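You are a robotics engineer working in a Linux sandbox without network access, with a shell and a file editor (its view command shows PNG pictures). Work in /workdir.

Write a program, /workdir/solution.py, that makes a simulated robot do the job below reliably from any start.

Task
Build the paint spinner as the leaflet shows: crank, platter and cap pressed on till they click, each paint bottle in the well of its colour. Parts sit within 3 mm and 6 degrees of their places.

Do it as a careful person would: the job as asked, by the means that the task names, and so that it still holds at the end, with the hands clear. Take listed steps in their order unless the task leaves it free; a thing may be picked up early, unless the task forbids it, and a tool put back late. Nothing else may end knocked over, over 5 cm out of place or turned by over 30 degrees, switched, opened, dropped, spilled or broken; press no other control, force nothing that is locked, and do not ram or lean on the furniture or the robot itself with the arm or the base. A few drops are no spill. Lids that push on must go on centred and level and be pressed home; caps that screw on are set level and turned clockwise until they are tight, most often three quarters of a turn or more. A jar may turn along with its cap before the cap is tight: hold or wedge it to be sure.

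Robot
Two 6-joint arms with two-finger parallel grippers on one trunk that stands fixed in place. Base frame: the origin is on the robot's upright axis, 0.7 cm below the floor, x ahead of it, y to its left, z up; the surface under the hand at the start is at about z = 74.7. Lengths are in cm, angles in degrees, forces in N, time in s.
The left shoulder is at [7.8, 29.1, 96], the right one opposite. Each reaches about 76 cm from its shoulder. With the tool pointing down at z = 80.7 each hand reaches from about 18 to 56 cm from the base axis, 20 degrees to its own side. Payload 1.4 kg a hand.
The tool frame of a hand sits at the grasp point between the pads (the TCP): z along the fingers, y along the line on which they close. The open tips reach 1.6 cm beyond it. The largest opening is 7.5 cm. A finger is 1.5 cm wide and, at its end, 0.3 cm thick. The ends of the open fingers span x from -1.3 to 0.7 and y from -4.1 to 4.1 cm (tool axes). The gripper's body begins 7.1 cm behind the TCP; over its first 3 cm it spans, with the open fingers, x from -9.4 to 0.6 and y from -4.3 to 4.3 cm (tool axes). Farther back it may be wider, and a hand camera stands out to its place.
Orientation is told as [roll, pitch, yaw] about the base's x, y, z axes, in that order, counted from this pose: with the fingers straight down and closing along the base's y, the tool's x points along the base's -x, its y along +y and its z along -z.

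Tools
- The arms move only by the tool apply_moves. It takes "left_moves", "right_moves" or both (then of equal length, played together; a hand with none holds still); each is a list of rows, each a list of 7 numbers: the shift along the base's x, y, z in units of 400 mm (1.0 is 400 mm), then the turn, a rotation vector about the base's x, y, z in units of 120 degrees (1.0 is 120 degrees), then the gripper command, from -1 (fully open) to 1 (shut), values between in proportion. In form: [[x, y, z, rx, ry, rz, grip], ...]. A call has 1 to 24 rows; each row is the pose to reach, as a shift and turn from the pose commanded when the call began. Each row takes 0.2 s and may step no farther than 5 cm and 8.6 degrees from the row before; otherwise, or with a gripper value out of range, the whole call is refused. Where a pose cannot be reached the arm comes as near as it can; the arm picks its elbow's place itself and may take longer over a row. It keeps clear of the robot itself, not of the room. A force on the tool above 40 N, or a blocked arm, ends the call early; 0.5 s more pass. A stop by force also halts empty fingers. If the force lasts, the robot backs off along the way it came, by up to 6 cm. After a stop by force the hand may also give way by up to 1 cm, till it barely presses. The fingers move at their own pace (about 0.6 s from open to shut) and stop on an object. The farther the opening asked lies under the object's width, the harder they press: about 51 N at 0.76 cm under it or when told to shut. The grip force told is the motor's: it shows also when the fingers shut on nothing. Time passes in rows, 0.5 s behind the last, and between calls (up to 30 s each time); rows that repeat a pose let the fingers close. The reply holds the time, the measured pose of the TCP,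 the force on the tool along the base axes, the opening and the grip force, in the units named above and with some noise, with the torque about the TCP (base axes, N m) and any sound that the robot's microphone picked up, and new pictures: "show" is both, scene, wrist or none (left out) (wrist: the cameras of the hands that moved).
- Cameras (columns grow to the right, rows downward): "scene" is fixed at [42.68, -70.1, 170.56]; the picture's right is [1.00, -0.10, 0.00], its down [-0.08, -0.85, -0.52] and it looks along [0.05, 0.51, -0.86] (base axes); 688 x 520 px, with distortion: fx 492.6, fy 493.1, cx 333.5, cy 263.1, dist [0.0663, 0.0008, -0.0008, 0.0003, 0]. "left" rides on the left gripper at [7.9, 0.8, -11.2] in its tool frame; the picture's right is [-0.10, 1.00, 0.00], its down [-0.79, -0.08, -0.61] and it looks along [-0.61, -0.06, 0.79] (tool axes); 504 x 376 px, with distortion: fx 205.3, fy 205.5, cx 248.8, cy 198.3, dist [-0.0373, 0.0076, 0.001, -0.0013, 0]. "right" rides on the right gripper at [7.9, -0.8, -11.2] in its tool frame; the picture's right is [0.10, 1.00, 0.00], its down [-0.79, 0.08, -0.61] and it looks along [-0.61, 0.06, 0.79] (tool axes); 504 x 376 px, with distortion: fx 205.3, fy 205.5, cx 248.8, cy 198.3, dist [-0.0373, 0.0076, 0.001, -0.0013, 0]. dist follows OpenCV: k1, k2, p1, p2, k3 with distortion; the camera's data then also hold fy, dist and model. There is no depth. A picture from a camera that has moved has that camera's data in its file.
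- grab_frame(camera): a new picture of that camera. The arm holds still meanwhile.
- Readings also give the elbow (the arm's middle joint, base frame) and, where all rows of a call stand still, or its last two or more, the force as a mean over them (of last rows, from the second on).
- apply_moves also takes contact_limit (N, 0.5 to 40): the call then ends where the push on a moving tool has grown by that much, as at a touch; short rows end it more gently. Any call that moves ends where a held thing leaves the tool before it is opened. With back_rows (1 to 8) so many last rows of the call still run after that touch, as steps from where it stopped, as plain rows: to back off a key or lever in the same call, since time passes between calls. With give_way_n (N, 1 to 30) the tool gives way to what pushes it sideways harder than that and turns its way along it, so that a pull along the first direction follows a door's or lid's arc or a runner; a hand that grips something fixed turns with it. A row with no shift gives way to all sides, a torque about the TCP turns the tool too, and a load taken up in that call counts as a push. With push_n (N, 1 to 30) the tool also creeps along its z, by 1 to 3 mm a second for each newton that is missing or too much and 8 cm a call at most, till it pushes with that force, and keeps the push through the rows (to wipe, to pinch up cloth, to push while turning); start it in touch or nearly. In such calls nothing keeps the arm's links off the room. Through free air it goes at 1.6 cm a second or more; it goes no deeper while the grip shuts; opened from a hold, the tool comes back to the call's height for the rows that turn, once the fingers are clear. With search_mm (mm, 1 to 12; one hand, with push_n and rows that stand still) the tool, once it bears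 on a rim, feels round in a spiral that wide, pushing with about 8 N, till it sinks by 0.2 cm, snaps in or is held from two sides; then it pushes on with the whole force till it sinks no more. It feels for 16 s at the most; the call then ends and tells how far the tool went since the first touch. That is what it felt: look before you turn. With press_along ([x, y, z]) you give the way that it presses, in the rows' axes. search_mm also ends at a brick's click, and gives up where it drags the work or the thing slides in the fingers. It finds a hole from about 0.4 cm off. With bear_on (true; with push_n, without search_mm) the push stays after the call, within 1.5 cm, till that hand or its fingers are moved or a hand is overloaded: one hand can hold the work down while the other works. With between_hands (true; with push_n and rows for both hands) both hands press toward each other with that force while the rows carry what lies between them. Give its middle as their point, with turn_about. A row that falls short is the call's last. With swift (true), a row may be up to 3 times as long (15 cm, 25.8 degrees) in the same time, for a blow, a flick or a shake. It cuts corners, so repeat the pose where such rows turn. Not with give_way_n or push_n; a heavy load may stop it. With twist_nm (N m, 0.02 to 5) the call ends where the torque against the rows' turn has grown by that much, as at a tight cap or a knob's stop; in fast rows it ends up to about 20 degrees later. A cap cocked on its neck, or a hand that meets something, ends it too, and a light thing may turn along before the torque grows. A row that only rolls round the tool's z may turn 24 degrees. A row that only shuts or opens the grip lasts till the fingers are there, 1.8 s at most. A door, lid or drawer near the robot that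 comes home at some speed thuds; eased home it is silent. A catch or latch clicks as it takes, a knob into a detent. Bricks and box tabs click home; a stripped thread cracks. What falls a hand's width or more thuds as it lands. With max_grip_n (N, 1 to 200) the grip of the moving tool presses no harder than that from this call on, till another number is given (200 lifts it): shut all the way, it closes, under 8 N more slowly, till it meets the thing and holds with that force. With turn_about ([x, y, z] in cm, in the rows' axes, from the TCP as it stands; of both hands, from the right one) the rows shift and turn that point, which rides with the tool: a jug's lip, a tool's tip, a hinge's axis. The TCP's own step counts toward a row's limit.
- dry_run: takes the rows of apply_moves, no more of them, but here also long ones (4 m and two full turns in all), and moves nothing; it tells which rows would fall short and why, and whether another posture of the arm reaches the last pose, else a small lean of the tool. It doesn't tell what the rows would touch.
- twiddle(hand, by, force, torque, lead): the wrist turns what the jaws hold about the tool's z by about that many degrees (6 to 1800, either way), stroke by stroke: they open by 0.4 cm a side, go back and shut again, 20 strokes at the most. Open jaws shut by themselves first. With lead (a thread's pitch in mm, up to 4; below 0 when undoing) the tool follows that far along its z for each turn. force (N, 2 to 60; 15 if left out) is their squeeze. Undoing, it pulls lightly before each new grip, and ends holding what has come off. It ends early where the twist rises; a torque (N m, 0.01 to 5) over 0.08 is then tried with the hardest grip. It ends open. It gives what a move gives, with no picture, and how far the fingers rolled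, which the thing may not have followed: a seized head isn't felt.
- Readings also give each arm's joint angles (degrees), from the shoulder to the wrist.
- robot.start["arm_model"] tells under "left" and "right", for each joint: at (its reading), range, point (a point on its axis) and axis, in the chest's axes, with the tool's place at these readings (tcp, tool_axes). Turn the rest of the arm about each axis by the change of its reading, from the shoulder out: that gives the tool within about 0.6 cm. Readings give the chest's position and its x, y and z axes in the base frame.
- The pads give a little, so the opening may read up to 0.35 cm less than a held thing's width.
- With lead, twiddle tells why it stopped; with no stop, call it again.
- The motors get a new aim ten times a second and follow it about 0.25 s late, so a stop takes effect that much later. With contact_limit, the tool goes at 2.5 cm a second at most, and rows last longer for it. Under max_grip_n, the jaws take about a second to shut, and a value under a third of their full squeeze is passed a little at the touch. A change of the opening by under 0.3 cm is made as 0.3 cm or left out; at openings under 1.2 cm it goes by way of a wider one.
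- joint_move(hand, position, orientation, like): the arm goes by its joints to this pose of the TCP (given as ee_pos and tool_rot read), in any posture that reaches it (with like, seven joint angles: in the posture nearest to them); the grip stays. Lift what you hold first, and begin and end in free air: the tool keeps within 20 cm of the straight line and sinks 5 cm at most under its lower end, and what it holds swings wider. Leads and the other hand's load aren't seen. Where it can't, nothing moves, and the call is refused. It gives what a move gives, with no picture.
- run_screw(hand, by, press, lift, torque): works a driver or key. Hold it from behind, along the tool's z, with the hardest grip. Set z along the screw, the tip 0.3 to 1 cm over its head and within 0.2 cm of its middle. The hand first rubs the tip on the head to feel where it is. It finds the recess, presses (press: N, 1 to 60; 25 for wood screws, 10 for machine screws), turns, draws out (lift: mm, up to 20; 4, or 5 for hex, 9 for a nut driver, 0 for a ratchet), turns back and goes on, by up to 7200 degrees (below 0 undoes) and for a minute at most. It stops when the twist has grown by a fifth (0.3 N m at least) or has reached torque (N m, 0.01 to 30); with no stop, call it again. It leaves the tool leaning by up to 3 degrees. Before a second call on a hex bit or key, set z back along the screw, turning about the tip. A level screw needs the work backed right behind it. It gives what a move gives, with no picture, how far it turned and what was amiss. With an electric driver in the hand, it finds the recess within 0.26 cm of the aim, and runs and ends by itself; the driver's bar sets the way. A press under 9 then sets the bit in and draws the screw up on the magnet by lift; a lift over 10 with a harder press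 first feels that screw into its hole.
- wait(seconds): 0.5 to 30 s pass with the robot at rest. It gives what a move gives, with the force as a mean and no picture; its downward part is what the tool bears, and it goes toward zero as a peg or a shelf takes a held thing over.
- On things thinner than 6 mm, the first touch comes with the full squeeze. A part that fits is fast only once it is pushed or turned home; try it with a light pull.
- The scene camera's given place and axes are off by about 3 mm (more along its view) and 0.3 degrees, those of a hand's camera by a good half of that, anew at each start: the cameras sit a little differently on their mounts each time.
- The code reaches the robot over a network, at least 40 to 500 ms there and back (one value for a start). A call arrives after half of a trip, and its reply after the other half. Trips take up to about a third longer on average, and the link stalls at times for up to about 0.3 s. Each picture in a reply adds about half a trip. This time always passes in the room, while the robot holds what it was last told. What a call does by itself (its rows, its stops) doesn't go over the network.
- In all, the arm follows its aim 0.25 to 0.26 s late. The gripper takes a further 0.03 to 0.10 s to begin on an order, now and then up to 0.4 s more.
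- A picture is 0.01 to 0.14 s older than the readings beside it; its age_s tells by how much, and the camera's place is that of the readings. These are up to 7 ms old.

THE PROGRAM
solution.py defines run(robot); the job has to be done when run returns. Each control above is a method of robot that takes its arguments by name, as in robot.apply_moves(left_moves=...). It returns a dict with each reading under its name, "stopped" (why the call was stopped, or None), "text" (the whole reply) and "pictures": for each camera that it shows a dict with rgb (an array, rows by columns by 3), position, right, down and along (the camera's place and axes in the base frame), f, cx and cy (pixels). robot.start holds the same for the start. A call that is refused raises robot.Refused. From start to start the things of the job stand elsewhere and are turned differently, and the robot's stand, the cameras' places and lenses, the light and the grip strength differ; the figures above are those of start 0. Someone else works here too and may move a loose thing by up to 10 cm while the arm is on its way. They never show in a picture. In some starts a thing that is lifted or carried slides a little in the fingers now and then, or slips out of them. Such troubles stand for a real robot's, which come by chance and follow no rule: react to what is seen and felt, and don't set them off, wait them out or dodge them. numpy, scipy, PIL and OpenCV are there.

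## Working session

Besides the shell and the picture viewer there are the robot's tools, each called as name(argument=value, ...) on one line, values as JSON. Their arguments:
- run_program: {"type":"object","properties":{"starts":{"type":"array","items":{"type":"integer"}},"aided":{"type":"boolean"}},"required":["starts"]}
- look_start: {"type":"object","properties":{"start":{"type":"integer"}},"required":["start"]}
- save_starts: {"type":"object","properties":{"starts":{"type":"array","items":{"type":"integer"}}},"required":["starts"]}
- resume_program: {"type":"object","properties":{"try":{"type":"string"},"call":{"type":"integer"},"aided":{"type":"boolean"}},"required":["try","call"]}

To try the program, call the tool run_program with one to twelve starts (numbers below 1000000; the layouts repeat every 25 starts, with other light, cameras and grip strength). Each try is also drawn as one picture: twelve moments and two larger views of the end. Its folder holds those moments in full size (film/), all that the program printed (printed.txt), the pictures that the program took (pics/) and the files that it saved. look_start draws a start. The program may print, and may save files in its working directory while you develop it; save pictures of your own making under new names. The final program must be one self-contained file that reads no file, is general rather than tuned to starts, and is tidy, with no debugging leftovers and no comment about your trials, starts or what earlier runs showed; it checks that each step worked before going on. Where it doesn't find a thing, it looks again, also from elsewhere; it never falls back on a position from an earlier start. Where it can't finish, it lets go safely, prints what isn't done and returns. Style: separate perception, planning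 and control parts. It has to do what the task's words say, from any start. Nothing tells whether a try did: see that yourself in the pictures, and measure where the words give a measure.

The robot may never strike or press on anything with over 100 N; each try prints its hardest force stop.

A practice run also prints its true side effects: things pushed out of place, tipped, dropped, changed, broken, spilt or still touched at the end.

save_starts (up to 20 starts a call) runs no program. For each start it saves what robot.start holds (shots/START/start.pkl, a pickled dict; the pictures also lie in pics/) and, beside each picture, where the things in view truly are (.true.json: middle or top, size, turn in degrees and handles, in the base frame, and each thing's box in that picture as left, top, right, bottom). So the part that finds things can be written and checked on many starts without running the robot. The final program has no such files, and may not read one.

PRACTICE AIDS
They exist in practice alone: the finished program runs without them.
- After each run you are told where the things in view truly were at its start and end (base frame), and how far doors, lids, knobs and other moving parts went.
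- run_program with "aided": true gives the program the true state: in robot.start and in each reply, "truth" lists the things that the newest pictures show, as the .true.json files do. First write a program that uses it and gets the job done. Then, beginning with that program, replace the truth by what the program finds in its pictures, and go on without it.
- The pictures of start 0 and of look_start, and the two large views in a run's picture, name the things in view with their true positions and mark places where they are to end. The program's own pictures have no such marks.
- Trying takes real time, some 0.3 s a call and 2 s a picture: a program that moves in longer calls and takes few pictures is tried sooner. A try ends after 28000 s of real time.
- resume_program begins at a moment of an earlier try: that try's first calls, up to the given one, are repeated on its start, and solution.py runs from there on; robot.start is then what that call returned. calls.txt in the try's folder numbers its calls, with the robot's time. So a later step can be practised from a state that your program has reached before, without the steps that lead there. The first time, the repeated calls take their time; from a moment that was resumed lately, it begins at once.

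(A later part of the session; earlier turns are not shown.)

```bash
cd /workdir && sed -n 561,1090p solution.py
```

```text
def table_tint(tints):
    """Of a picture's tints, the green table's: the commonest one that has the tint of the grey things beside it."""
    counts = cv2.GaussianBlur(np.histogram2d(*tints.T, 100, [(-0.5, 0.5)] * 2)[0], (0, 0), 1.5)
    pairs = counts[:-11, :-7] * counts[11:, 7:]
    return (np.array(np.unravel_index(pairs.argmax(), pairs.shape)) + 0.5) / 100 - 0.5


class Picture:
    """One camera picture, colour balanced on the table top."""

    def __init__(self, data, tints):
        self.rgb = np.asarray(data["rgb"], np.float32)
        self.size = vec(self.rgb.shape[1], self.rgb.shape[0])
        self.focal = vec(data["f"], data.get("fy", data["f"]))
        self.centre = vec(data["cx"], data["cy"])
        self.lens = np.asarray(data.get("dist", np.zeros(5)), float)
        axes = Rotation.from_matrix(np.array([data["right"], data["down"], data["along"]]).T).as_matrix()
        self.told = pose(axes, data["position"])
        self.camera = self.told
        self.hand = []
        smooth = cv2.GaussianBlur(self.rgb, (0, 0), 0.6)
        level = np.log(smooth / self._table_colour(smooth, tints) + 0.06)
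        cells = np.clip(((level[..., ::2] - level[..., 1:2]) - CHROMA_LOW) / CHROMA_STEP + 0.5, 0, CHROMA_CELLS - 1)
        self._cells = cells.astype(np.int32) @ np.int32([CHROMA_CELLS, 1])
        self.brightness = level[..., 1]
        self._chances = {}

    def _table_colour(self, smooth, tints):
        """The table's colour; tints collects this camera's colour cast from picture to picture."""
        rows, columns = np.mgrid[2:smooth.shape[0]:5, 2:smooth.shape[1]:5].reshape(2, -1)
        rays = self.rays(np.stack([columns, rows], 1)) @ self.told[:3, :3].T
        eye = self.told[:3, 3]
        spots = eye + rays * ((ROUGH_TABLE_Z - eye[2]) / np.minimum(rays[:, 2], -1e-3))[:, None]
        pixels = smooth[rows, columns] + 1
        tint = np.log(pixels[:, ::2] / pixels[:, 1:2])
        lit_table = (np.linalg.norm(spots[:, :2], axis=1) < 100) & (pixels[:, 1] > 60)
        guess = np.median(tints, axis=0) if len(tints) >= 9 else table_tint(tint)
        for _ in range(4):
            close = (np.linalg.norm(tint - guess, axis=1) < 0.04) & lit_table
            if close.sum() < 60:
                break
            guess = np.median(tint[close], axis=0)
        if close.sum() > 400 and len(tints) < 9:
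            tints.append(guess)
        guess = np.median(tints, axis=0) if tints else guess
        level = np.median(pixels[close, 1]) if close.sum() >= 30 else np.percentile(smooth[..., 1], 75)
        return (level * np.exp([guess[0], 0, guess[1]])).astype(np.float32)

    def chance(self, colour):
        """Per pixel, how likely it shows this colour."""
        if colour not in self._chances:
            found = CHROMA[HUE_OF.get(colour, colour)][self._cells]
            if colour == "white":
                found = found * np.clip((self.brightness + 0.95) / 0.45, 0, 1)
            elif colour == "black":
                found = found + CHROMA["table"][self._cells] * np.clip((-0.9 - self.brightness) / 0.4, 0, 1)
                found = found * np.clip((0.05 - self.brightness) / 0.5, 0, 1)
            self._chances[colour] = found.astype(np.float32)
        return self._chances[colour]

    def depth_of(self, colour):
        """Like chance, but black goes on growing with darkness, so that it stands out against shaded white."""
        if colour != "black":
            return self.chance(colour)
        return self.chance(colour) * np.clip(0.55 - self.brightness, 1, 2.2)

    def project(self, points):
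        """Pixels of points given in the camera's frame."""
        x, y = np.moveaxis(np.clip(points[..., :2] / np.maximum(points[..., 2:], 1e-3), -2, 2), -1, 0)
        k1, k2, p1, p2, k3 = self.lens
        r2 = x * x + y * y
        gain = 1 + r2 * (k1 + r2 * (k2 + r2 * k3))
        bent = np.stack([x * gain + 2 * p1 * x * y + p2 * (r2 + 2 * x * x),
                         y * gain + 2 * p2 * x * y + p1 * (r2 + 2 * y * y)], -1)
        return bent * self.focal + self.centre

    def rays(self, pixels):
        flat = ((np.asarray(pixels, float) - self.centre) / self.focal).reshape(-1, 1, 2)
        flat = cv2.undistortPoints(flat, np.eye(3), self.lens)[:, 0]
        return unit(np.column_stack([flat, np.ones(len(flat))]))

    def within(self, pixels, margin):
        return np.all((pixels >= margin) & (pixels <= self.size - 1 - margin), axis=-1)


class View:
    """A picture, its camera's pose in some frame, and the other things that it shows."""

    def __init__(self, picture, camera, others=()):
        self.picture, self.camera, self.into = picture, camera, inv(camera)
        self.others = [Posed(shape, self.into @ place) for shape, place in others]

    def outline(self, shape, place, spacing=2.5):
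        """Visible outline samples: points in the shape's frame, outward pixel normals, colours."""
        picture, body = self.picture, Posed(shape, self.into @ place)
        edges = body.outline_edges()
        edges = edges[(body.points[edges, 2] > 0.5).any(1)]
        ends = body.points[edges]
        lengths = np.linalg.norm(unit(ends[:, 1]) - unit(ends[:, 0]), axis=1) * picture.focal[0]
        marks = np.concatenate([[0], np.cumsum(lengths)])
        spacing = min(spacing, max(marks[-1] / 150, 0.7))
        along = np.arange(spacing / 2, marks[-1], spacing)
        which = np.searchsorted(marks, along, side="right") - 1
        share = (along - marks[which]) / lengths[which]
        far = np.linalg.norm(ends[which], axis=2)
        share = (share * far[:, 0] / (share * far[:, 0] + (1 - share) * far[:, 1]))[:, None]
        points = ends[which, 0] * (1 - share) + ends[which, 1] * share
        pixels = picture.project(points)
        ahead = unit(picture.project(points + 0.01 * unit(ends[which, 1] - ends[which, 0])) - pixels)
        normals = np.stack([-ahead[:, 1], ahead[:, 0]], 1)
        keep = np.flatnonzero(picture.within(pixels, 4) & (points[:, 2] > 1))
        if not len(keep):
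            return np.zeros((0, 3)), np.zeros((0, 2)), np.zeros(0, int)
        points, pixels, normals = points[keep], pixels[keep], normals[keep]
        colours = shape.colours[edges[which[keep], 0]]
        outward = picture.rays(pixels + normals) - picture.rays(pixels)
        rays = np.concatenate([unit(unit(points) + outward * step) for step in (0.05, 2.2, -1.8)])
        nearness, hue, owner = (a.reshape(3, -1) for a in cast_all([body] + self.others, rays))
        hidden = nearness * (np.linalg.norm(points, axis=1) - vec(0.06, 1.0, 1.0)[:, None]) > 1
        good = ~hidden[0] & (hue[0] != colours) & (hue[1] != colours) & (hue[2] == colours) & (owner[2] == 0)
        good &= ~(hidden[1] & (owner[1] > 0))
        return apply(inv(self.into @ place), points[good]), normals[good], colours[good]

    def find_edges(self, pixels, normals, colours, reach):
        """Per sample, the offset along its normal at which its colour ends, and how clearly."""
        steps = np.arange(-2 * reach - 8, 2 * reach + 9) * 0.5
        line = pixels[:, None] + steps[None, :, None] * normals[:, None]
        aside = normals[:, None, ::-1] * (0.7, -0.7)
        inside = np.zeros(line.shape[:2], np.float32)
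        for colour in np.unique(colours):
            rows, chance = colours == colour, self.picture.depth_of(COLOURS[colour])
            inside[rows] = (sample(chance, line[rows] + aside[rows]) + sample(chance, line[rows] - aside[rows])) / 2
        rgb = (sample(self.picture.rgb, line + aside) + sample(self.picture.rgb, line - aside)) / 2
        kernel = np.float32([[0.5, 1, 1, 1, 0.8, 0.4, 0, -0.4, -0.8, -1, -1, -1, -0.5]]) / 4.7
        drop = cv2.filter2D(inside, -1, kernel, borderType=cv2.BORDER_REPLICATE)
        best = np.argmax(np.where(abs(steps) <= reach, drop * (1 - 0.35 * (steps / reach) ** 2), -1), axis=1)
        rows = np.arange(len(best))
        slope = cv2.filter2D(rgb, -1, np.float32([[1, 2, 0, -2, -1]]) / 4, borderType=cv2.BORDER_REPLICATE)
        change = rgb[rows, best - 4] - rgb[rows, best + 4]
        change = unit(change - GREY_DISCOUNT * change.mean(1, keepdims=True))
        strength = np.einsum("nsc,nc->ns", slope, change)
        near = abs(np.arange(len(steps)) - best[:, None])
        peak = np.argmax(np.where(near <= 4, strength * (1 - 0.02 * near ** 2), -1e3), axis=1)
        a, b, c = (strength[rows, peak + k] for k in (-1, 0, 1))
        offset = steps[peak] + np.clip(0.25 * (a - c) / np.minimum(a - 2 * b + c, -1e-3), -0.5, 0.5)
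        clarity = np.clip((drop[rows, best] - 0.2) / 0.3, 0, 1) * np.clip(b / 3, 0, 1)
        return offset, clarity * self.picture.within(pixels + offset[:, None] * normals, 2)

    def polygons(self, shape, place):
        """Colour and pixel hull of each solid, in the order in which to paint them."""
        points = apply(self.into @ place, shape.points)
        rank = apply(place, shape.points)[:, 2] - 0.05 * np.linalg.norm(points, axis=1)
        pixels = self.picture.project(points).astype(np.float32)
        return [(COLOURS[shape.colours[a]], cv2.convexHull(pixels[a:b])[:, 0])
                for a, b in sorted(shape.spans, key=lambda span: rank[span[0]:span[1]].mean())
                if points[a:b, 2].min() > 1]

    def fill(self, shape, place):
        """How well the inside of a shape has its colours, and the share of it that is in sight."""
        body = Posed(shape, self.into @ place)
        pixels = self.picture.project(body.points)
        low, high = pixels.min(0), pixels.max(0)
        if body.points[:, 2].min() < 1 or not self.picture.within(pixels, 0).any():
            return 0.0, 0.0
        pixels = low + (np.mgrid[0:20, 0:20].reshape(2, -1).T + 0.5) / 20 * (high - low)
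        rays = self.picture.rays(pixels)
        nearness, colours = body.cast(rays)
        seen = (nearness > cast_all(self.others, rays)[0] * 0.98) & self.picture.within(pixels, 0)
        spots = np.rint(pixels[seen]).astype(int)
        chances = [self.picture.chance(COLOURS[colour])[y, x] for colour, (x, y) in zip(colours[seen], spots)]
        return (float(np.mean(chances)), seen.sum() / (nearness > 0).sum()) if chances else (0.0, 0.0)


class Fit:
    """A fitted pose, its covariance, and the share of the outline that the picture confirms."""

    def __init__(self, place, covariance, support, count):
        self.place, self.covariance, self.support, self.count = place, covariance, support, count

    def good(self, support=0.6, count=25):
        return self.support >= support and self.count >= count


def nudge(step):
    return pose(rot(step[3:6]), step[:3])


def fit_outline(views, shape, expected, pivot, sigmas, reaches=(10, 5, 3, 2), start=None):
    """Moves a shape till its outline lies on the pictures' edges.

    It may stray from the expected pose by sigmas: three shifts and three turns in the pivot's frame.
    """
    stiffness = 1 / np.append(sigmas, EDGE_BIAS) ** 2
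    local = inv(pivot) @ expected
    begin = np.eye(4) if start is None else inv(pivot) @ start @ inv(local)
    state = np.concatenate([begin[:3, 3], rotvec_of(begin), [0]])
    normal, support, count = np.diag(stiffness), 0.0, 0
    for reach in reaches:
        place, matches = pivot @ nudge(state) @ local, []
        for view in views:
            points, normals, colours = view.outline(shape, place)
            if len(points):
                pixels = view.picture.project(apply(view.into @ place, points))
                offset, clarity = view.find_edges(pixels, normals, colours, reach)
                matches.append((view, apply(local, points), normals, pixels + offset[:, None] * normals, clarity))
        count = sum(len(match[1]) for match in matches)
        if count < 6:
            return Fit(place, np.linalg.inv(normal)[:6, :6], 0.0, count)
        noise = 0.3 ** 2 * max(1.0, count / 40)
        for scale in np.geomspace(reach * 0.6, max(reach * 0.15, 0.4), 4):
            normal, pull, confirmed = np.diag(stiffness), -stiffness * state, 0
            for view, points, normals, targets, clarity in matches:
                frame, arms = view.into @ pivot, points @ rot(state[3:6]).T
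                seen = apply(frame, arms + state[:3])
                miss = np.einsum("ij,ij->i", targets - view.picture.project(seen), normals) - state[6]
                slope = normals * view.picture.focal / seen[:, 2:]
                slope = np.column_stack([slope, -(slope * seen[:, :2]).sum(1) / seen[:, 2]]) @ frame[:3, :3]
                jacobian = np.column_stack([slope, np.radians(np.cross(arms, slope)), np.ones(len(miss))])
                weight = clarity / (1 + (miss / scale) ** 2 / 2) ** 2 / noise
                normal = normal + jacobian.T @ (jacobian * weight[:, None])
                pull = pull + jacobian.T @ (weight * miss)
                confirmed += np.sum((clarity > 0.3) & (abs(miss) < 1.0))
            state = state + np.linalg.solve(normal, pull)
            support = confirmed / count
    return Fit(pivot @ nudge(state) @ local, np.linalg.inv(normal)[:6, :6], float(support), count)



def fit_thing(view, name, expected, sigmas, reaches, pivot=None):
    """Fits one thing of the kit; a gear is tried with its teeth in several places."""
    kind = KINDS[name]
    pivot = pose(None, apply(expected, kind.shape.middle)) if pivot is None else pivot
    fits = [fit_outline([view], kind.shape, expected, pivot, sigmas, reaches)]
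    if name in TEETH and 0.25 < fits[0].support < 0.9:
        for turn in (spun(kind.period * share) for share in (-0.25, 0.25, 0.5)):
            fits.append(fit_outline([view], kind.shape, expected @ turn, pivot, sigmas, (4, 3, 2, 2), fits[0].place @ turn))
    return max(fits, key=lambda fit: fit.support)


# =====================================================================
# Perception: finding things and keeping track of them
# =====================================================================

WORKSPACE = (vec(15, -80), vec(88, 80))  # from the robot's axis, across and along the table
# Searches round an expected pose: how unsure its place is, and how many pixels away edges are sought, round by round.
NEAR_SEARCHES = (((0.6, 0.6, 0.35), (12, 7, 4, 2, 2)), ((0.6, 0.6, 0.35), (6, 4, 3, 2)))
WIDE_SEARCH = ((1.5, 1.5, 1.5), (28, 18, 10, 5, 3, 2))


def match_template(picture, polygons, colour, slack):
    """Slides painted polygons over the picture: the best score and its shift in pixels."""
    corners = np.concatenate([hull for _, hull in polygons])
    extent = max(np.ptp(corners, axis=0).max(), 4)
    scale = min(1.5, 48 / extent)
    origin = corners.min(0) - 5 / scale
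    size = np.ceil(np.ptp(corners, axis=0) * scale).astype(int) + 11
    labels = np.full(size[::-1], 255, np.uint8)
    for name, hull in polygons:
        cv2.fillConvexPoly(labels, np.rint((hull - origin) * scale * 8).astype(np.int32), COLOUR_INDEX[name], shift=3)
    pad = int(min(slack * scale, 60)) + 14
    warp = np.column_stack([np.eye(2) * scale, pad - origin * scale])
< truncated lines 262-270 >
...cv2.minMaxLoc(np.mean(shares, axis=0) - share(colour, around))
    return score, (np.array(peak) - pad) / scale


class Scene:
    """Where the things are: loose ones in the robot's frame, mounted ones in the frame of the base."""

    def __init__(self):
        self.table, self.facing = ROUGH_TABLE_Z, np.eye(3)
        self.loose, self.mounted, self.handled, self.cap_pictures = {}, {}, set(), []

    def lay_out(self):
        """Sets the base, as first found, level, and takes from it which way the table runs if the robot stands askew."""
        self.loose[BASE] = levelled(self.loose[BASE], self.table)
        bearing = wrap(heading(self.loose[BASE][:3, 1]), 180)
        self.facing = rot(EZ * bearing * (abs(bearing) > 18))

    def place(self, name):
        return self.loose[BASE] @ self.mounted[name] if name in self.mounted else self.loose.get(name)

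    def bodies(self, *without):
        return [(KINDS[name].shape, self.place(name)) for name in (*self.loose, *self.mounted) if name not in without]

    def view(self, picture, *without):
        return View(picture, picture.camera, picture.hand + self.bodies(*without))

    def assembly(self, picture):
        """The base with the shafts and the bridge on it as one shape, and a view of all else."""
        rigid = [name for name in (*GEARS, BRIDGE) if name in self.mounted]
        solids = [(colour, rings + SEATS[name]) for name in rigid for colour, rings in KINDS[name].shape.solids[name in GEARS:]]
        wheels = [(Shape(KINDS[name].shape.solids[0]), self.place(name)) for name in rigid if name in GEARS]
        return Shape(*KINDS[BASE].shape.solids, *solids), View(picture, picture.camera, picture.hand + wheels + self.bodies(BASE, *rigid))

    def _spot(self, picture, pixel, height):
        """The point at a height above the table that a pixel shows, or None outside the workspace."""
        eye, ray = picture.camera[:3, 3], picture.camera[:3, :3] @ picture.rays(pixel)[0]
        spot = eye + ray * (self.table + height - eye[2]) / min(ray[2], -1e-3)
        on_table = (spot @ self.facing)[:2]
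        return spot if np.all((on_table > WORKSPACE[0]) & (on_table < WORKSPACE[1])) else None

    def _blobs(self, view, name):
        """Middles and half sizes of the patches of a thing's colour that nothing known explains."""
        kind, picture = KINDS[name], view.picture
        mask = (picture.chance(kind.colour) > 0.5).astype(np.uint8)
        for shape, place in self.bodies(name) + picture.hand:
            for colour, hull in view.polygons(shape, place):
                if colour == kind.colour:
                    cv2.fillConvexPoly(mask, np.rint(hull).astype(np.int32), 0)
        large = kind.colour in ("white", "black", "wood", "green")
        mask = cv2.morphologyEx(mask, cv2.MORPH_OPEN, np.ones((5, 5) if large else (2, 2), np.uint8))
        _, _, stats, middles = cv2.connectedComponentsWithStats(mask)
        blobs = []
        for (_, _, width, height, count), middle in zip(stats[1:], middles[1:]):
            spot = self._spot(picture, middle, 2.0)
            if spot is not None:
                area = count * (apply(view.into, spot)[2] / picture.focal[0]) ** 2
                if (12 if large else 1) < area < 12 * kind.shape.radius ** 2:
                    blobs.append((area, middle, max(width, height) / 2))
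        return [blob[1:] for blob in sorted(blobs, key=lambda blob: -blob[0])[:5]]

    def _floors(self, view, name, pixel):
        """Heights at which a thing seen at a pixel may rest: its usual one, and if it may have fallen, on what lies behind it."""
        floors, ray = [RESTING_HEIGHT.get(name, (0.4,))[0]], view.picture.rays(pixel)
        if name in self.handled:
            nearness = cast_all(view.others[len(view.picture.hand):], ray)[0][0]
            behind = apply(view.camera, ray[0] / nearness)[2] - self.table if nearness else 0.4
            floors += [behind] if abs(behind - floors[0]) > 1.2 else []
        return floors

    def _guesses(self, view, name):
        """Poses in which the thing would cover a patch of its colour, the best first."""
        kind, picture, guesses = KINDS[name], view.picture, []
        if name in BOARDS:
            return self._board_guesses(name)
        turns = np.arange(0, 360, 10 if kind.shape.radius > 10 else 20)
        stances = [spun(turn) @ stance for stance in kind.stances
                   for turn in ([0] if kind.round and abs(stance[2, 2]) > 0.99 else turns)]
        for middle, slack in self._blobs(view, name):
            for stance, floor in itertools.product(stances, self._floors(view, name, middle)):
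                anchor = apply(stance, kind.anchor)
                height = anchor[2] + floor
                spot = self._spot(picture, middle, height)
                polygons = spot is not None and view.polygons(kind.shape, shifted(stance, spot - anchor))
                if polygons:
                    score, shift = match_template(picture, polygons, kind.colour, slack)
                    spot = self._spot(picture, middle + shift, height)
                    if spot is not None and score > 0.3:
                        guesses.append((score, shifted(stance, spot - anchor)))
        return [place for _, place in sorted(guesses, key=lambda guess: -guess[0] - 0.03 * guess[1][2, 2])[:3]]

    def _board_guesses(self, name):
        """A board lies under the part that it holds up, and faces about the same way as the base."""
        part, spot = BOARDS[name]
        if part not in self.loose:
            return []
        under = vec(*self.loose[part][:2, 3], self.table)
        facing = heading(self.loose[BASE if KINDS[part].round else part][:3, 0])
        return [shifted(spun(facing + turn), under) @ pose(None, -spot) for turn in (0, -12, 12)]

    def find(self, name, pictures, tilt=None):
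        """Seeks a thing anywhere in the pictures and notes its pose; tells whether it was found."""
        kind, views = KINDS[name], [self.view(picture, name) for picture in pictures]
        height = RESTING_HEIGHT.get(name, (0.4, 0.5))[1]
        tilt = tilt or (0.3 if name in (BASE, *BOARDS) else 1.0 if name == BRIDGE else 5.0)
        best, best_score = None, 0.0
        for view in views:
            for guess in self._guesses(view, name):
                scale = view.picture.focal[0] / norm(apply(view.into, guess[:3, 3]))
                reach = int(np.clip(scale * kind.shape.radius * 0.25, 4, 18))
                fit = fit_thing(view, name, guess, (2, 2, height, tilt, tilt, 15), (reach, reach // 2 + 2, 3, 2))
                fills = np.array([other.fill(kind.shape, fit.place) for other in views]) if fit.good(0.55) else None
                if fills is None or fills[views.index(view)].min() < 0.4:
                    continue
                fill = np.average(fills[:, 0], weights=fills[:, 1])
                score = fit.support * fill * (1 + 0.05 * math.log(scale * fills[views.index(view), 1] ** 2))
                buried = max(self.table - apply(fit.place, kind.shape.points)[:, 2].min(), 0)
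                score -= 0.03 * ((fit.place[2, 3] - guess[2, 3]) ** 2 + 2 * buried ** 2 * (name in PARTS) + 1 - guess[2, 2])
                if fill > 0.5 and score > best_score:
                    best, best_score = (fit.place, view.picture), score
        if best is not None:
            self._note(name, *best, pictures)
        return best is not None

    def _note(self, name, place, picture, pictures=()):
        self.loose[name] = self._bridge_way(place, picture) if name == BRIDGE else place
        if name == CAP:
            others = [each for each in pictures if each is not picture and self.view(each, CAP).fill(KINDS[CAP].shape, place)[0] > 0.3]
            self.cap_pictures = (self.cap_pictures + others)[-3:] + [picture]
            self.loose[CAP] = self._cap_attitude(place)

    def _bridge_way(self, place, picture):
        """The bridge's outline is the same end for end; only its holes tell which way it lies."""
        view, reverse = self.view(picture, BRIDGE), place @ turned(np.eye(4), EZ * 180, KINDS[BRIDGE].shape.middle)
        own, other = (fit_thing(view, BRIDGE, way, (0.3, 0.3, 0.2, 0.5, 0.5, 1), (4, 3, 2)) for way in (place, reverse))
        return other.place if other.support > own.support + 0.03 else place

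    def _cap_attitude(self, place):
        """One outline leaves in doubt which way the cap points; its last few pictures decide together."""
        kind, (*earlier, view) = KINDS[CAP], [self.view(picture, CAP) for picture in self.cap_pictures]
        middle = self._spot(view.picture, view.picture.project(apply(view.into @ place, kind.shape.middle)), 1.6)
        if middle is None:
            return place
        seeds = [rot(EZ * spin) @ rot(EY * tilt) for tilt, step in ((0, 360), (25, 90), (94, 30), (180, 360)) for spin in range(0, 360, step)]
        fits = [fit_thing(view, CAP, pose(seed, middle - seed @ kind.shape.middle), (1, 1, 0.5, 8, 8, 15), (8, 5, 3, 2, 2)) for seed in seeds]

        def unrest(fit):
            return min(angle_between(fit.place[:3, 2], EZ) - vec(0, 94, 180), key=abs)

        def score(fit):
            again = [fit_thing(other, CAP, fit.place, (0.4, 0.4, 0.4, 1.5, 1.5, 1.5), (8, 4, 2, 2)) for other in earlier]
            return fit.support + 0.6 * sum(each.support ** 3 for each in again) / max(len(again), 1) - abs(unrest(fit)) / 500

        best = max(sorted(fits, key=lambda fit: -fit.support)[:8], key=score)
        settling = unit(np.cross(best.place[:3, 2], EZ)) * unrest(best) * (abs(unrest(best)) < 10)
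        return turned(best.place, 0.7 * settling, apply(best.place, kind.shape.middle))

    def track(self, name, picture, expected, searches=NEAR_SEARCHES):
        """Fits a thing near an expected pose; gives the pose, or None if it is not seen there."""
        view, kind = self.view(picture, name), KINDS[name]
        turns = (0.5, 0.5, 2) if name in (BASE, BRIDGE, *BOARDS) else (5, 5, 8)
        for shifts, reaches in searches:
            fit = fit_thing(view, name, expected, (*shifts, *turns), reaches)
            if fit.good(0.65, 40) and view.fill(kind.shape, fit.place)[0] > 0.55:
                return fit.place
        return None

    def refresh(self, name, picture):
        """Brings a loose thing's pose up to date; tells whether the picture shows the thing."""
        place = self.track(name, picture, self.place(name))
        if place is None and self.find(name, [picture]):
            return True
        if place is None:
            place = self.track(name, picture, self.place(name), [WIDE_SEARCH])
        if place is not None:
            self._note(name, place, picture)
        return place is not None

    def refresh_around(self, name, picture):
        """Does so for a thing's neighbours, and for whatever has left its place in the picture."""
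        middle = apply(self.place(name), KINDS[name].shape.middle)
        for other in [each for each in self.loose if each != name]:
            shape, place = KINDS[other].shape, self.loose[other]
            fill, seen = self.view(picture, other).fill(shape, place)
            if seen > 0.3 and (fill < 0.4 or shape.distance(apply(inv(place), middle)) < 6):
                self.refresh(other, picture)


# =====================================================================
# Perception: calibrating an arm from its own pictures
# =====================================================================

ERROR_SIGMAS = vec(10, 1.5, 2, 5, 3, 4, 10, 10, 10, 0.15, 0.15, 0.2)
POSTURE_NOISE = vec(0.1, 0.1, 0.1, 0.2, 0.2, 0.2)


def fit_mount(model, pictures):
    """Corrects the camera's place on the hand by the outline of the open fingers."""
    views = [View(picture, model.mount) for picture in pictures]
    fit = fit_outline(views, fingers_shape(FULL_OPENING), np.eye(4), np.eye(4), (0.3, 0.3, 0.3, 0.05, 0.05, 0.05),
                      (12, 7, 4, 3, 2))
    if fit.good(0.25):
        model.mount = inv(fit.place) @ model.mount


def fit_errors(model, sightings):
    """Fits the arm's errors to (joints, true camera pose, covariance); gives each sighting's misfit."""
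    def misfits(errors):
        return np.concatenate([weight @ np.concatenate(difference(model.tool_at(q, errors), camera @ inv(model.mount)))
                               for (q, camera, _), weight in zip(sightings, weights)] + [errors / ERROR_SIGMAS])

    weights = [np.linalg.inv(np.linalg.cholesky(spread + np.diag(POSTURE_NOISE ** 2))) for _, _, spread in sightings]
    result = least_squares(misfits, model.errors, loss="soft_l1", f_scale=2.0, x_scale=ERROR_SIGMAS, max_nfev=12)
    model.errors = result.x
    return np.linalg.norm(result.fun[:-12].reshape(-1, 6), axis=1)


def settle_frame(model, sightings, base, level):
    """Takes out of the arm's errors what is an error in the base's pose, and gives that pose.

    The readings of the tool's place are right on average. The height is only touched if level is set.
    """
    base = turned(base, -EZ * model.errors[0], ARM_ROOT[model.hand] + model.errors[6:9])
    model.errors[0] = 0
    drift = np.mean([model.tool_at(q)[:3, 3] - arm_points(model.hand, q)[2][:3, 3] for q, _, _ in sightings], axis=0)
    drift *= (1, 1, level)
    model.errors[6:9] -= drift
    return shifted(base, -drift)


# =====================================================================
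# Planning: clearance, paths and places to look from
# =====================================================================

CRUISE_HEIGHT, CRUISE_RADIUS = 10.5, 56.0
SURVEY_SPOTS = ((23.4, 9.3), (53, 20), (49.5, 50.3), (30.5, 41.4))
PARKED = {"left": vec(60, -10, 105, 60, 0, 0), "right": vec(-60, -10, 105, 60, 0, 0)}
TRUNK = Shape(("black", prism(oblong(TRUNK_FRONT - 4, 44, (4, 0)), 0, TRUNK_TOP)),
              *[("black", rod(6, TRUNK_TOP, 102, root[:2])) for root in ARM_ROOT.values()])


def distances(scene, cloud, *without):
    """How far points are from the table, the trunk and the things, up to 2 cm; under a thing there is no room."""
    flat = cloud.reshape(-1, 3)
    least = np.minimum(flat[:, 2] - scene.table, 2.0)
    x, y, z = np.ascontiguousarray(flat.T)
    for shape, place in scene.bodies(*without) + [(TRUNK, np.eye(4))]:
        corners = apply(place, shape.points)
        low, high = corners.min(0) - 2, corners.max(0) + 2
        near = np.flatnonzero((x > low[0]) & (x < high[0]) & (y > low[1]) & (y < high[1]) & (z < high[2]))
        local = apply(inv(place), flat[near])
        if place[2, 2] > 0.9:
            local[:, 2] = np.maximum(local[:, 2], 0.07)
        least[near] = np.minimum(least[near], shape.distance(local))
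    return least.reshape(cloud.shape[:-1])


def clearance(scene, tools, points, *without):
    """For each tool pose, the least distance of the given points of the hand."""
    tools = np.asarray(tools)
    return distances(scene, points @ np.swapaxes(tools[..., :3, :3], -1, -2) + tools[..., None, :3, 3], *without).min(-1)
```

```bash
cd /workdir && sed -n 1091,1620p solution.py
```

```text
def wrist_clearance(scene, model, tools, *without):
    return distances(scene, wrist_points(model.hand, tools), *without).min(-1)


def nearest_joints(model, tool):
    """Joints that reach a pose or come close to it within their limits; at full stretch the tool leans a little."""
    across = np.cross(unit(model.outward(tool[:3, 3])), EZ)
    for lean in np.arange(0, 4.1, 0.5):
        q, margin = model.joints_for(turned(tool, across * lean, tool[:3, 3]))
        if abs(margin) > 0.01:
            break
    return np.clip(q, JOINT_LOW + 1, JOINT_HIGH - 1)


def between(a, b):
    """Joint postures from a (left out) to b, a few degrees apart."""
    return list(np.linspace(a, b, int(abs(b - a).max() / 3) + 2)[1:])


def climb(model, tool, points, floor):
    """Postures that bring the hand clear of the trunk, raise all its points above a floor, then draw it in."""
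    path = [nearest_joints(model, tool)]
    while TRUNK.distance(apply(tool, points)).min() < 0.8 and len(path) < 7:
        tool = shifted(tool, unit(model.outward(tool[:3, 3])) * 1.2)
        path.append(nearest_joints(model, tool))
    while apply(model.tool_at(path[-1]), points)[:, 2].min() < floor and len(path) < 25:
        tool = shifted(tool, EZ * 1.5)
        path.append(nearest_joints(model, tool))
    outward = model.outward(tool[:3, 3])
    for back in np.arange(2, norm(outward) - CRUISE_RADIUS, 2):
        path.append(nearest_joints(model, shifted(tool, -unit(outward) * back)))
    return path


def plan_path(scene, model, start, goal, points, *without):
    """Joint postures from one tool pose to another: straight if near and free, else over everything."""
    def room(path):
        tools = np.array([model.tool_at(q) for q in path])
        return np.minimum(clearance(scene, tools, points, *without), wrist_clearance(scene, model, tools, *without))

    def dip(q, floor):
        return floor - apply(model.tool_at(q), points)[:, 2].min()

    def raised(q, floor):
        return nearest_joints(model, shifted(model.tool_at(q), EZ * dip(q, floor))) if dip(q, floor) > 0 else q

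    path = between(nearest_joints(model, start), nearest_joints(model, goal))
    if norm(difference(start, goal)[0]) < 12 and room(path).min() > 1.2:
        return path
    for extra in (0, 3, 6, 10, 15):
        floor = scene.table + CRUISE_HEIGHT + extra
        up, down = climb(model, start, points, floor), climb(model, goal, points, floor)
        across = [raised(q, floor) for q in between(up[-1], down[-1])]
        if room(across).min() > 1.2 and max(dip(q, floor - extra) for q in across) < 1:
            break
    return up[1:] + across + down[-2::-1]


def look_pose(model, target, distance, turn=0.0, lean=0.0, floor=0.0):
    """A reachable tool pose whose camera has the target in the free half of its picture, or None."""
    sight, points = rot(EY * -16) @ EZ, hand_points(FULL_OPENING)
    for farther, more in sorted(itertools.product(range(0, 24, 3), range(-20, 50, 5)), key=lambda c: c[0] * 3 + abs(c[1])):
        rotation = tool_rotation(heading(model.outward(target)) + turn, lean + more)
        tool = pose(rotation, target - rotation @ (model.mount[:3, 3] + sight * (distance + farther)))
        if model.joints_for(tool)[1] > 5 and apply(tool, points)[:, 2].min() > floor:
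            return tool
    return None


def survey_poses(scene, model, turn):
    """High tool poses from which the hand's camera sees the part of the table on that arm's side."""
    root, poses = ARM_ROOT[model.hand], []
    spots = [scene.facing @ vec(x, side * y, 0) for side in (1, -1) for x, y in SURVEY_SPOTS]
    for outward in [model.outward(spot) for spot in spots if spot[1] * root[1] > 0]:
        yaw, radius = heading(outward) + turn, np.clip(norm(outward), 27, 58)
        spot = root * (1, 1, 0) + rot(EZ * yaw) @ vec(radius, 0, scene.table + 23.5)
        poses += [pose(tool_rotation(yaw, lean), spot) for lean in ((5, -15) if radius < 32 else (radius - 26,))]
    return poses


def kit_area(scene):
    """The outline round all that stands on the table: within it there is sure to be table."""
    return cv2.convexHull(np.concatenate([apply(place, shape.points)[:, :2] for shape, place in scene.bodies()]).astype(np.float32))


# =====================================================================
# Planning: grips, and ways from where a part lies to its seat
# =====================================================================

class Grip:
    """A tool pose in a part's frame: the point lies between the pads, inset from the fingertips."""

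    def __init__(self, point, width, lean, spin=0.0, tilt=0.0, inset=0.6, cost=0.0, room=1.8):
        rotation = tool_rotation(spin, lean, tilt)
        self.tool = pose(rotation, vec(*point) - rotation[:, 2] * (FINGER_TIP - inset))
        self.point, self.width, self.cost, self.opening = vec(*point), width, cost, width + room


class Job:
    """A part's seat on the base, how far above it the part begins to engage, and how to hold the part."""

    squeeze = 200  # the most grip force, N
    room = 1.2  # how much the fingers open to let go
    standoff = 0.0  # how far the hand goes along its fingers to reach or leave the part
    lifted = laid = np.eye(4)  # how the part is tipped as it is taken and as it is laid down
    bears = 30  # how hard the part can be pushed down in the grip, N
    feels = True  # whether the part is held firmly enough to feel for its seat
    drop = 0.3  # from how far above its seat the part may be let go
    snaps = False  # whether it has to be pressed till it clicks
    spread = 0.07  # how far apart the tries to find its seat lie
    edge_on = False  # whether the hand's camera sees only its edge, which tells nothing of its pose
    outlined = 0.62  # how much of its outline must be seen in the hand to tell its pose
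    seen_from = -1.0  # below this height over its seat the part cannot be told from the guard

    def __init__(self, seat, entry, grips, **traits):
        self.seat, self.entry, self.grips = pose(None, seat), entry, grips
        vars(self).update(traits)

    def hover(self, tools, lift):
        return pose(None, EZ * lift) @ tools @ pose(None, -EZ * self.standoff)


LEANS = (-45, -40, -20, -10, 0, 10, 18, 25, 30, 35, 40, 45, 50, 55, 60, 65, 70, 80, 90, 100, 110, 120, 130)


def shaft_grips(height, width, cost=0.0, **options):
    return [Grip((0, 0, height), width, lean, cost=cost + extra, room=room, **options)
            for lean in (-110, -90, -70, *LEANS) for room, extra in ((1.8, 0), (0.9, 2.5))]


def bridge_grips(x, inset, cost):
    """Across the plate; the more the hand leans, the more of the base the plate hides from its camera."""
    return [Grip((x, 0, 0.28), 4.96, lean, spin, tilt, inset + abs(tilt) * 0.02,
                 cost + (tilt / 8) ** 2 + (max(lean - 28, 0) / 6) ** 2 * (x < 0 or spin == 0))
            for lean in range(-20, 46, 5) for spin in (0, 180) for tilt in (-12, -6, 0, 6, 12)]


def crank_grips():
    """Across the knob, to mount the crank, and on the faces of its hub, to move it on the table."""
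    rooms = ((1.6, 0), (0.8, 2.5))
    knob = [Grip((KNOB_X, 0, 3.3), 1.6, lean, side + spin, inset=0.45, cost=extra + (spin / 25) ** 2, room=room)
            for lean in (-70, -60, -50, *LEANS[12:]) for side in (90, 270) for spin in (-30, -15, 0, 15, 30)
            for room, extra in rooms]
    hub = [Grip((0, 0, 0.98), 1.97, lean, 0, tilt, 0.5, extra, room)
           for lean in range(0, 360, 15) for tilt in (90, -90) for room, extra in rooms]
    return knob + hub


def tipped(angle, radius):
    """A pose with its +x side raised, hinged at a radius on its -x side."""
    return turned(np.eye(4), -EY * angle, -EX * radius)


JOBS = {
    "red gear": Job(SEATS["red gear"], 4.0, shaft_grips(3.0, 1.56) + shaft_grips(4.5, 1.56, 1.0) + shaft_grips(6.0, 1.16, 3.0)),
    "yellow gear": Job(SEATS["yellow gear"], 2.4, shaft_grips(2.05, 1.73)),
    "blue gear": Job(SEATS["blue gear"], 4.0, shaft_grips(2.6, 1.76) + shaft_grips(3.6, 1.76, 1.0) + shaft_grips(5.1, 1.15, 3.0)),
    BRIDGE: Job(SEATS[BRIDGE], 3.75,
                bridge_grips(-1, 0.7, 0) + bridge_grips(8.5, 0.7, 3) + bridge_grips(-1, 0.2, 4), bears=3, feels=False),
    CRANK: Job(SEATS[CRANK], 1.5, crank_grips(), bears=8, drop=0.57, snaps=True),
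    GUARD: Job(SEATS[GUARD], 3.15,
               [Grip((0, side * 6.7, 3.0 if lean < 50 else 3.8), 0.3, lean, 0, -side * 4.4, cost=((lean - 23) / 25) ** 2)
                for lean in range(0, 66, 5) for side in (1, -1)], bears=3, feels=False, drop=0.6),
    PLATTER: Job(SEATS[PLATTER], 1.3, shaft_grips(2.9, 1.16), drop=0.57, snaps=True, seen_from=3.5),
    CARD: Job(SEATS[CARD], 1.0,
              [Grip((4.2, 0, 0.07), 0.15, lean, side * 90, side * 90, 0.7, (lean / 20) ** 2, 5.3)
               for lean in (-30, -20, -10, 0, 10, 20) for side in (1, -1)],
              room=0.7, standoff=2.8, lifted=tipped(17, 1.5), laid=tipped(13.5, 5), bears=2, feels=False,
              drop=0.74, spread=0.32, edge_on=True),
    CAP: Job(SEATS[CAP], 1.65, shaft_grips(1.4, 2.56), drop=0.57, snaps=True),
    **{name: Job(SEATS[name], 1.65,
                 shaft_grips(4.4, 3.02) + shaft_grips(6.4, 1.82, 2.0, inset=0.45), squeeze=38, feels=False, drop=0.45,
                 outlined=0.5)
       for name in BOTTLES},
}
SPINS = np.arange(0, 360, 10)
HOVER, REGRIP_COST = 5.5, 3.0


def variants(name, place):
    """The poses that are all the same to a gripper."""
    if not KINDS[name].round:
        return np.array([place])
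    return np.array([place @ spun(heading(place[2, :2]) + spin) for spin in SPINS])


def slant(tools):
    return np.degrees(np.arccos(np.clip(-tools[..., 2, 2], -1, 1)))


def alike(tools, tool, angle=8.0):
    change = inv(tool) @ tools
    return (np.trace(change, 0, -2, -1) > 2 + 2 * math.cos(math.radians(angle))) & (np.linalg.norm(change[..., :3, 3], axis=-1) < 3)


def shortfall(value, wanted):
    return np.clip(1 - value / wanted, 0, None) ** 2


def sunk(scene, name):
    """How deep errors of sight put a part into what it rests on."""
    return float(np.clip(-distances(scene, apply(scene.place(name), KINDS[name].shape.points), *PARTS).min(), 0, 1))


def rate(scene, model, name, tools, lift, gaps, least_margin=3.0):
    """The cost of tool poses at a part, with the fingers open by the gaps: infinite if out of reach or in collision."""
    job, cost = JOBS[name], np.full(tools.shape[:-2], np.inf)
    gaps = np.broadcast_to(gaps, cost.shape)
    askew = tools[..., 2, 1] ** 2 * (gaps > 0)
    sane = (tools[..., 2, 2] < -0.15) & (abs(askew - 0.6) > 0.2)
    tools, gaps, askew = tools[sane], gaps[sane], askew[sane]
    q, margin = model.joints_for(tools)
    margin = np.minimum(margin, model.joints_for(job.hover(tools, lift))[1] + 2)
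    found = 4 * shortfall(margin, 16) + ((slant(tools) - 10) / 40) ** 2 + 10 * askew * (1 - askew)
    found += np.where(margin < least_margin, np.inf, 0.3 * (q[:, 5] / 90) ** 2 + 0.2 * (q[:, 4] / 45) ** 2)
    for gap in np.unique(gaps[np.isfinite(found)]):
        points = hand_points(gap)
        if job.standoff and gap:
            points = np.concatenate([points - EZ * back for back in np.linspace(0, job.standoff, 5)])
        tips, body = points[:, 2] > -0.5, points[:, 2] < -9
        for group, least, wanted, weight in ((tips, 0, 0.6, 4), (~tips, 0, 1.4, 6), (body, 0.9, 2.5, 6))[:2 if gap else 3]:
            rows = np.isfinite(found) & (gaps == gap)
            room = clearance(scene, tools[rows], points[group], name)
            found[rows] += np.where(room < least, np.inf, weight * shortfall(room, wanted))
    rows = np.isfinite(found)
    room = wrist_clearance(scene, model, tools[rows], name)
    found[rows] += np.where(room < -0.6, np.inf, 6 * shortfall(room, 2.0))
    cost[sane] = found
    return cost


def free_spots(scene, name, area):
    """Level, empty places within the area of the kit where a part can be put down, the roomiest first."""
    radius, spots = KINDS[name].shape.radius + 0.5, []
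    grid = np.moveaxis(np.mgrid[-10:70, -70:71, 0:1][..., 0], 0, -1).astype(float)
    inside = cv2.fillConvexPoly(np.zeros(grid.shape[:2], np.uint8), np.int32(area[:, 0, ::-1] - grid[0, 0, 1::-1]), 1)
    for level in (scene.table, scene.table + BOARD_TOP):
        flat = inside * (abs(distances(scene, grid + EZ * (level + 0.7), name) - 0.7) < 0.25)
        room = cv2.distanceTransform(np.pad(flat, 1), cv2.DIST_L2, 5)[1:-1, 1:-1]
        spots += zip(np.minimum(room, radius + 3)[room > radius], grid[room > radius] + EZ * level)
    chosen = []
    for _, spot in sorted(spots, key=lambda entry: -entry[0]):
        if all(norm(spot - other) > 5 for other in chosen):
            chosen.append(spot)
    return chosen[:40]


def rest_poses(name, spot):
    """The ways in which a part can be left at a spot."""
    kind, poses = KINDS[name], []
    for stance in kind.stances:
        middle = apply(stance, kind.shape.middle) * (1, 1, 0)
        upright = stance[2, 2] > 0.99
        if stance[2, 2] > -0.5 and not (upright and name == CRANK):
            spins = [0] if upright and kind.round else range(0, 360, 20)
            poses += [shifted(spun(spin) @ shifted(stance, -middle), spot) for spin in spins]
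    return poses


def rests_for(scene, name, area):
    """Where a part can be left to be taken anew; the long bridge is laid across the empty wells."""
    if name == BRIDGE:
        return [scene.place(BASE) @ pose(None, (WELL_X["yellow"] + along, WELL_Y, WELL_TOP)) for along in (0, 3, -3)]
    return [rest for spot in free_spots(scene, name, area) for rest in rest_poses(name, spot) if name != CARD]


class Transfer:
    """One carry: an arm takes the part at its source with a grip, for its seat or for a rest on the way."""

    def __init__(self, cost, model, grip, source, rest):
        self.cost, self.model, self.grip, self.source, self.rest = cost, model, grip, source, rest
        self.take = source @ grip.tool


class TransferPlanner:
    """Seeks the cheapest way for a part to its seat, with up to two changes of grip on the table."""

    def __init__(self, scene, models, name, area, failed=()):
        self.scene, self.models, self.name, self.area, self.failed = scene, models, name, area, failed
        self.job, self.rests, self.at_rests = JOBS[name], None, None
        self.grips = [grip for grip in self.job.grips
                      if KINDS[name].shape.distance(apply(grip.tool, hand_points(grip.opening))).min() > 0.1]
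        self.tools = np.array([grip.tool for grip in self.grips])
        self.openings = [grip.opening for grip in self.grips]

    def _rate(self, poses, lift, gaps):
        """Costs by (arm, pose, grip)."""
        costs = [rate(self.scene, model, self.name, poses[:, None] @ self.tools, lift, gaps) for model in self.models]
        return np.array(costs) + [grip.cost / 2 for grip in self.grips]

    def _onward(self, costs):
        """From the costs of going straight to the seat, by (arm, grip), the least costs and the rests to go to."""
        if self.rests is None:
            self.rests = rests_for(self.scene, self.name, self.area)
            self.at_rests = np.array([self._rate(variants(self.name, rest), HOVER, self.openings).min(1) for rest in self.rests])
        stops = np.full(costs.shape, -1)
        for _ in range(2 if self.rests else 0):
            via = self.at_rests + (self.at_rests + costs).min((1, 2), keepdims=True) + REGRIP_COST
            stops, costs = np.where(via.min(0) < costs, via.argmin(0), stops), np.minimum(costs, via.min(0))
        return costs, stops

    def plan(self, tool=None, favour=1.0):
        """The first carry of the cheapest way, or None; it favours the tool's present pose and shuns grips that failed."""
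        sources = variants(self.name, self.scene.place(self.name)) @ self.job.lifted
        at_source = self._rate(pose(None, EZ * sunk(self.scene, self.name)) @ sources, 3.0, self.openings)
        takes = sources[:, None] @ self.tools
        if tool is not None:
            at_source -= favour * alike(self.job.hover(takes, HOVER), tool)
        for transfer in self.failed:
            at_source[self.models.index(transfer.model)] += 2.5 * alike(takes, transfer.take, 14)
        seats = variants(self.name, self.job.seat) if self.name != CRANK else self.job.seat @ [spun(spin) for spin in SPINS]
        leaving = [grip.width + self.job.room for grip in self.grips]
        seats = self.scene.place(BASE) @ seats @ self.job.laid
        onward = self._rate(seats, self.job.entry + 1, leaving).min(1)
        if self.job.bears >= 30:
            onward += np.clip((slant(seats[0] @ self.tools) - 38) / 7, 0, None) ** 2
        taking, stops = at_source.min(1), np.full(onward.shape, -1)
        if (taking + onward).min() > taking.min() + onward.min() + REGRIP_COST:
            onward, stops = self._onward(onward)
        best = np.unravel_index((taking + onward).argmin(), onward.shape)
        if not np.isfinite(taking[best] + onward[best]):
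            return None
        arm, grip = best
        return Transfer(taking[best] + onward[best], self.models[arm], self.grips[grip],
                        sources[at_source[arm, :, grip].argmin()], self.rests[stops[best]] if stops[best] >= 0 else None)


def seat_poses(scene, name):
    """The poses on the base in which a part can be laid; a gear's teeth must fall between those of the gear before."""
    spins = [0] if name == BRIDGE else range(0, 360, 5)
    if name in GEARS[1:]:
        before = GEARS[GEARS.index(name) - 1]
        meshing = 180 + (180 - heading(scene.mounted[before][:3, 0]) * TEETH[before]) / TEETH[name]
        spins = meshing + np.arange(TEETH[name]) * KINDS[name].period
    return JOBS[name].seat @ [spun(spin) for spin in spins] @ JOBS[name].laid


def best_pose(scene, model, name, poses, held, width, lift):
    """The index of the pose that best suits a part as it sits in the hand; None if none is in reach."""
    cost = rate(scene, model, name, poses @ inv(held), lift, width + JOBS[name].room, -2.0)
    return int(cost.argmin()) if np.isfinite(cost.min()) else None


# =====================================================================
# Planning: work with the fingertips
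# =====================================================================

def touch_poses(point, tilts=(0,)):
    """Tool poses in which the lowest corner of the shut fingertips is at a point."""
    return np.array([pose(tool_rotation(spin, lean, tilt), point) @ pose(None, (-0.5 * np.sign(lean), 0.2 * np.sign(tilt), -FINGER_TIP))
                     for spin in SPINS for tilt in tilts for lean in range(0, 21 if tilt else 56, 5)])


def best_touch(scene, models, name, tools, shifts=(0,)):
    """The arm and the index of the tool pose that suit best at all the shifts; None if none is in reach."""
    above_tips = hand_points(0)[hand_points(0)[:, 2] < 0.5]
    local = inv(scene.place(name)) @ tools
    own = KINDS[name].shape.distance(above_tips @ np.swapaxes(local[:, :3, :3], 1, 2) + local[:, None, :3, 3]).min(1)
    tools = pose(None, EZ * sunk(scene, name) * (name in scene.loose)) @ tools
    costs = np.array([np.max([rate(scene, model, name, pose(None, shift) @ tools, 3.0, 0) for shift in shifts], axis=0)
                      for model in models]) + (8 * shortfall(own, 0.6) if len(shifts) == 1 else 0)
    return np.unravel_index(costs.argmin(), costs.shape) if np.isfinite(costs.min()) else None


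def drag_point(scene, name, inward):
    """Where a fingertip can press on a low thing to draw it inward, or None for a tall thing."""
    kind, place = KINDS[name], scene.place(name)
    point = apply(place, (0, 0, 1.0 if name == CRANK else kind.anchor[2]))
    if place[2, 2] > 0.9 and kind.round and kind.shape.radius > 3.3:
        point += inward * np.linalg.norm(kind.shape.points[:, :2], axis=1).max() * 0.6
    column = point + np.outer(np.arange(9, -3, -0.05), EZ)
    top = column[np.argmax(kind.shape.distance(apply(inv(place), column)) < 0.03)]
    return top if top[2] < scene.table + 4.2 and name != BRIDGE else None


def crank_sweep(scene, models, beyond):
    """The arm and the tool poses with which shut fingers push the crank's knob round to some degrees beyond its aim."""
    shape, goal = KINDS[CRANK].shape, scene.place(BASE) @ pose(None, scene.mounted[CRANK][:3, 3])
    now = heading(scene.mounted[CRANK][:3, 0])
    angles = np.arange(abs(now) + 90, -beyond, -1.0) * math.copysign(1, now)
    arc = np.array([apply(goal @ spun(angle), (KNOB_X, 0, 3.2)) for angle in angles])
    tools = touch_poses(arc[0])
    choice = best_touch(scene, models, CRANK, tools, arc[20:-15:15] - arc[0])
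    if choice is None:
        return None
    fingers = np.array([(x, side * np.interp(z, FINGER[:, 0], FINGER[:, 2]), z) for z in np.arange(FINGER_TIP, -1, -0.2)
                        for x in np.linspace(np.interp(z, FINGER[:, 0], FINGER[:, 1]), FINGER_EDGE, 12) for side in (1, 0, -1)])
    path = [pose(tools[choice[1], :3, :3], tools[choice[1], :3, 3] + spot - arc[0]) for spot in arc]

    def first_within(place, distance):
        for k, tool in enumerate(path):
            local = apply(inv(place) @ tool, fingers)
            if shape.distance(local[local[:, 2] < 4.05]).min() < distance:
                return k
        return len(path) - 1

    first, last = first_within(scene.place(CRANK), 0.7), first_within(goal @ spun(angles[-1]), 0.0)
    return choice[0], path[first:last:8] + [path[last]]


# =====================================================================
# Control: one arm, in true (calibrated) poses
# =====================================================================

class Trouble(Exception):
    """A step did not work."""


class Link:
    """The robot, its latest readings, and how many parts it has heard click home and not pop out again."""

    def __init__(self, robot):
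        self.robot, self.readings = robot, dict(robot.start)
        self.tints = {camera: [] for camera in (*HANDS, "scene")}
        self.clicks = 0

    def _call(self, control, **arguments):
        try:
            reply = control(**arguments)
        except self.robot.Refused as refusal:
            raise Trouble(f"a call was refused: {refusal}") from refusal
        heard = str(reply.get("heard"))
        self.clicks += heard.count("snap") + heard.count("click") - heard.count("pop")
        return reply

    def move(self, **arguments):
        reply = self._call(self.robot.apply_moves, **arguments)
        self.readings.update(reply)
        return reply

    def picture(self, camera):
        return Picture(self._call(self.robot.grab_frame, camera=camera)["pictures"][camera], self.tints[camera])


class Arm:
    def __init__(self, link, hand):
        self.link, self.hand = link, hand
        first = link.picture(hand)
        self.model = ArmModel(hand, inv(self.reading) @ first.told)
        self.command, self.opening = self.reading, FULL_OPENING
        self.parked = self.dropped = False

    def read(self, name):
        return self.link.readings[f"{self.hand}_{name}"]

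    @property
    def reading(self):
        turn = Rotation.from_euler("xyz", self.read("tool_rot"), degrees=True).as_matrix()
        return pose(turn @ DOWN, self.read("ee_pos"))

    @property
    def joints(self):
        return solve_joints(self.hand, self.reading)[0]

    @property
    def tool(self):
        return self.model.tool_at(self.joints)

    @property
    def gap(self):
        return self.read("finger_gap")

    @property
    def springy(self):
        """A hand that slants gives way at the wrist as soon as it presses down."""
        return slant(self.tool) > 33

    def picture(self):
        picture, tool = self.link.picture(self.hand), self.tool
        picture.camera = tool @ self.model.mount
        picture.hand = [(fingers_shape(self.gap), tool), (PALM, tool)]
        return picture

    def _play(self, aims, **options):
        """Sends commanded poses as rows; tells whether they all ran without a stop."""
        grip = float(np.clip(1 - 2 * self.opening / FULL_OPENING, -1, 1))
        for first in range(0, len(aims), 24):
            chunk = aims[first:first + 24]
            steps = [difference(self.command, aim) for aim in chunk]
            rows = [[*map(float, shift / 40), *map(float, turn / 120), grip] for shift, turn in steps]
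            stopped = self.link.move(**{f"{self.hand}_moves": rows}, **options)["stopped"]
            if stopped or "push_n" in options:
                last = min([self.command] + chunk, key=lambda aim: stride(aim, self.reading, 1.0))
                self.command = pose(last[:3, :3], self.reading[:3, 3])
                if "left the tool" in str(stopped):
                    self.dropped, self.opening = True, self.gap
                    raise Trouble(f"a part slipped out of the {self.hand} hand")
                return not stopped
            self.command = chunk[-1]
        return True

    def follow(self, path, pace=4.0, **options):
        """Goes through joint postures at a pace in cm a row, gently at both ends."""
        aims = [self.command] + [arm_points(self.hand, q)[2] for q in path]
        marks = np.cumsum([0] + [stride(a, b, pace) + 1e-9 for a, b in zip(aims, aims[1:])])
        steps = np.ones(math.ceil(marks[-1]))
        steps = np.concatenate([[0.3, 0.65], steps[1:], [0.65, 0.3]]) if len(steps) > 1 else steps
        stations = np.interp(np.cumsum(steps) / steps.sum() * marks[-1], marks, np.arange(len(aims)))
        index = np.minimum(stations.astype(int), len(aims) - 2)
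        return self._play([blend(aims[k], aims[k + 1], at - k) for k, at in zip(index, stations)], **options)

    def glide(self, goal, pace=1.5, **options):
        """Goes to a tool pose on a straight line."""
        start = self.tool
        count = math.ceil(stride(start, goal, 1.5) + 1e-6)
        path = [nearest_joints(self.model, blend(start, goal, (k + 1) / count)) for k in range(count)]
        return self.follow(path, pace, **options)

    def trim(self):
        """In free air: takes the lag of the joints into the estimate of the commanded pose."""
        self.command = blend(self.command, self.reading, 1.0 if stride(self.command, self.reading, 0.5) > 1 else 0.5)

    def settle(self, goal, tolerance, tries=3):
        """Goes to a tool pose in free air, and corrects what the soft joints leave over; gives the distance left."""
        goal = self.model.tool_at(nearest_joints(self.model, goal))
        for _ in range(tries):
            shift, turn = difference(self.tool, goal)
            if norm(shift) < tolerance and norm(turn) < 0.5 + 3 * tolerance:
                break
            self.glide(goal)
            self.trim()
        return norm(difference(self.tool, goal)[0])

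    def feel_way(self, goal):
        """Goes to a tool pose unless something is in the way; friction alone can stop it for a moment."""
        stalls = 0
        while stalls < 2:
            left = stride(self.tool, goal, 0.3)
            if self.glide(goal, contact_limit=10 + 4 * stalls):
```

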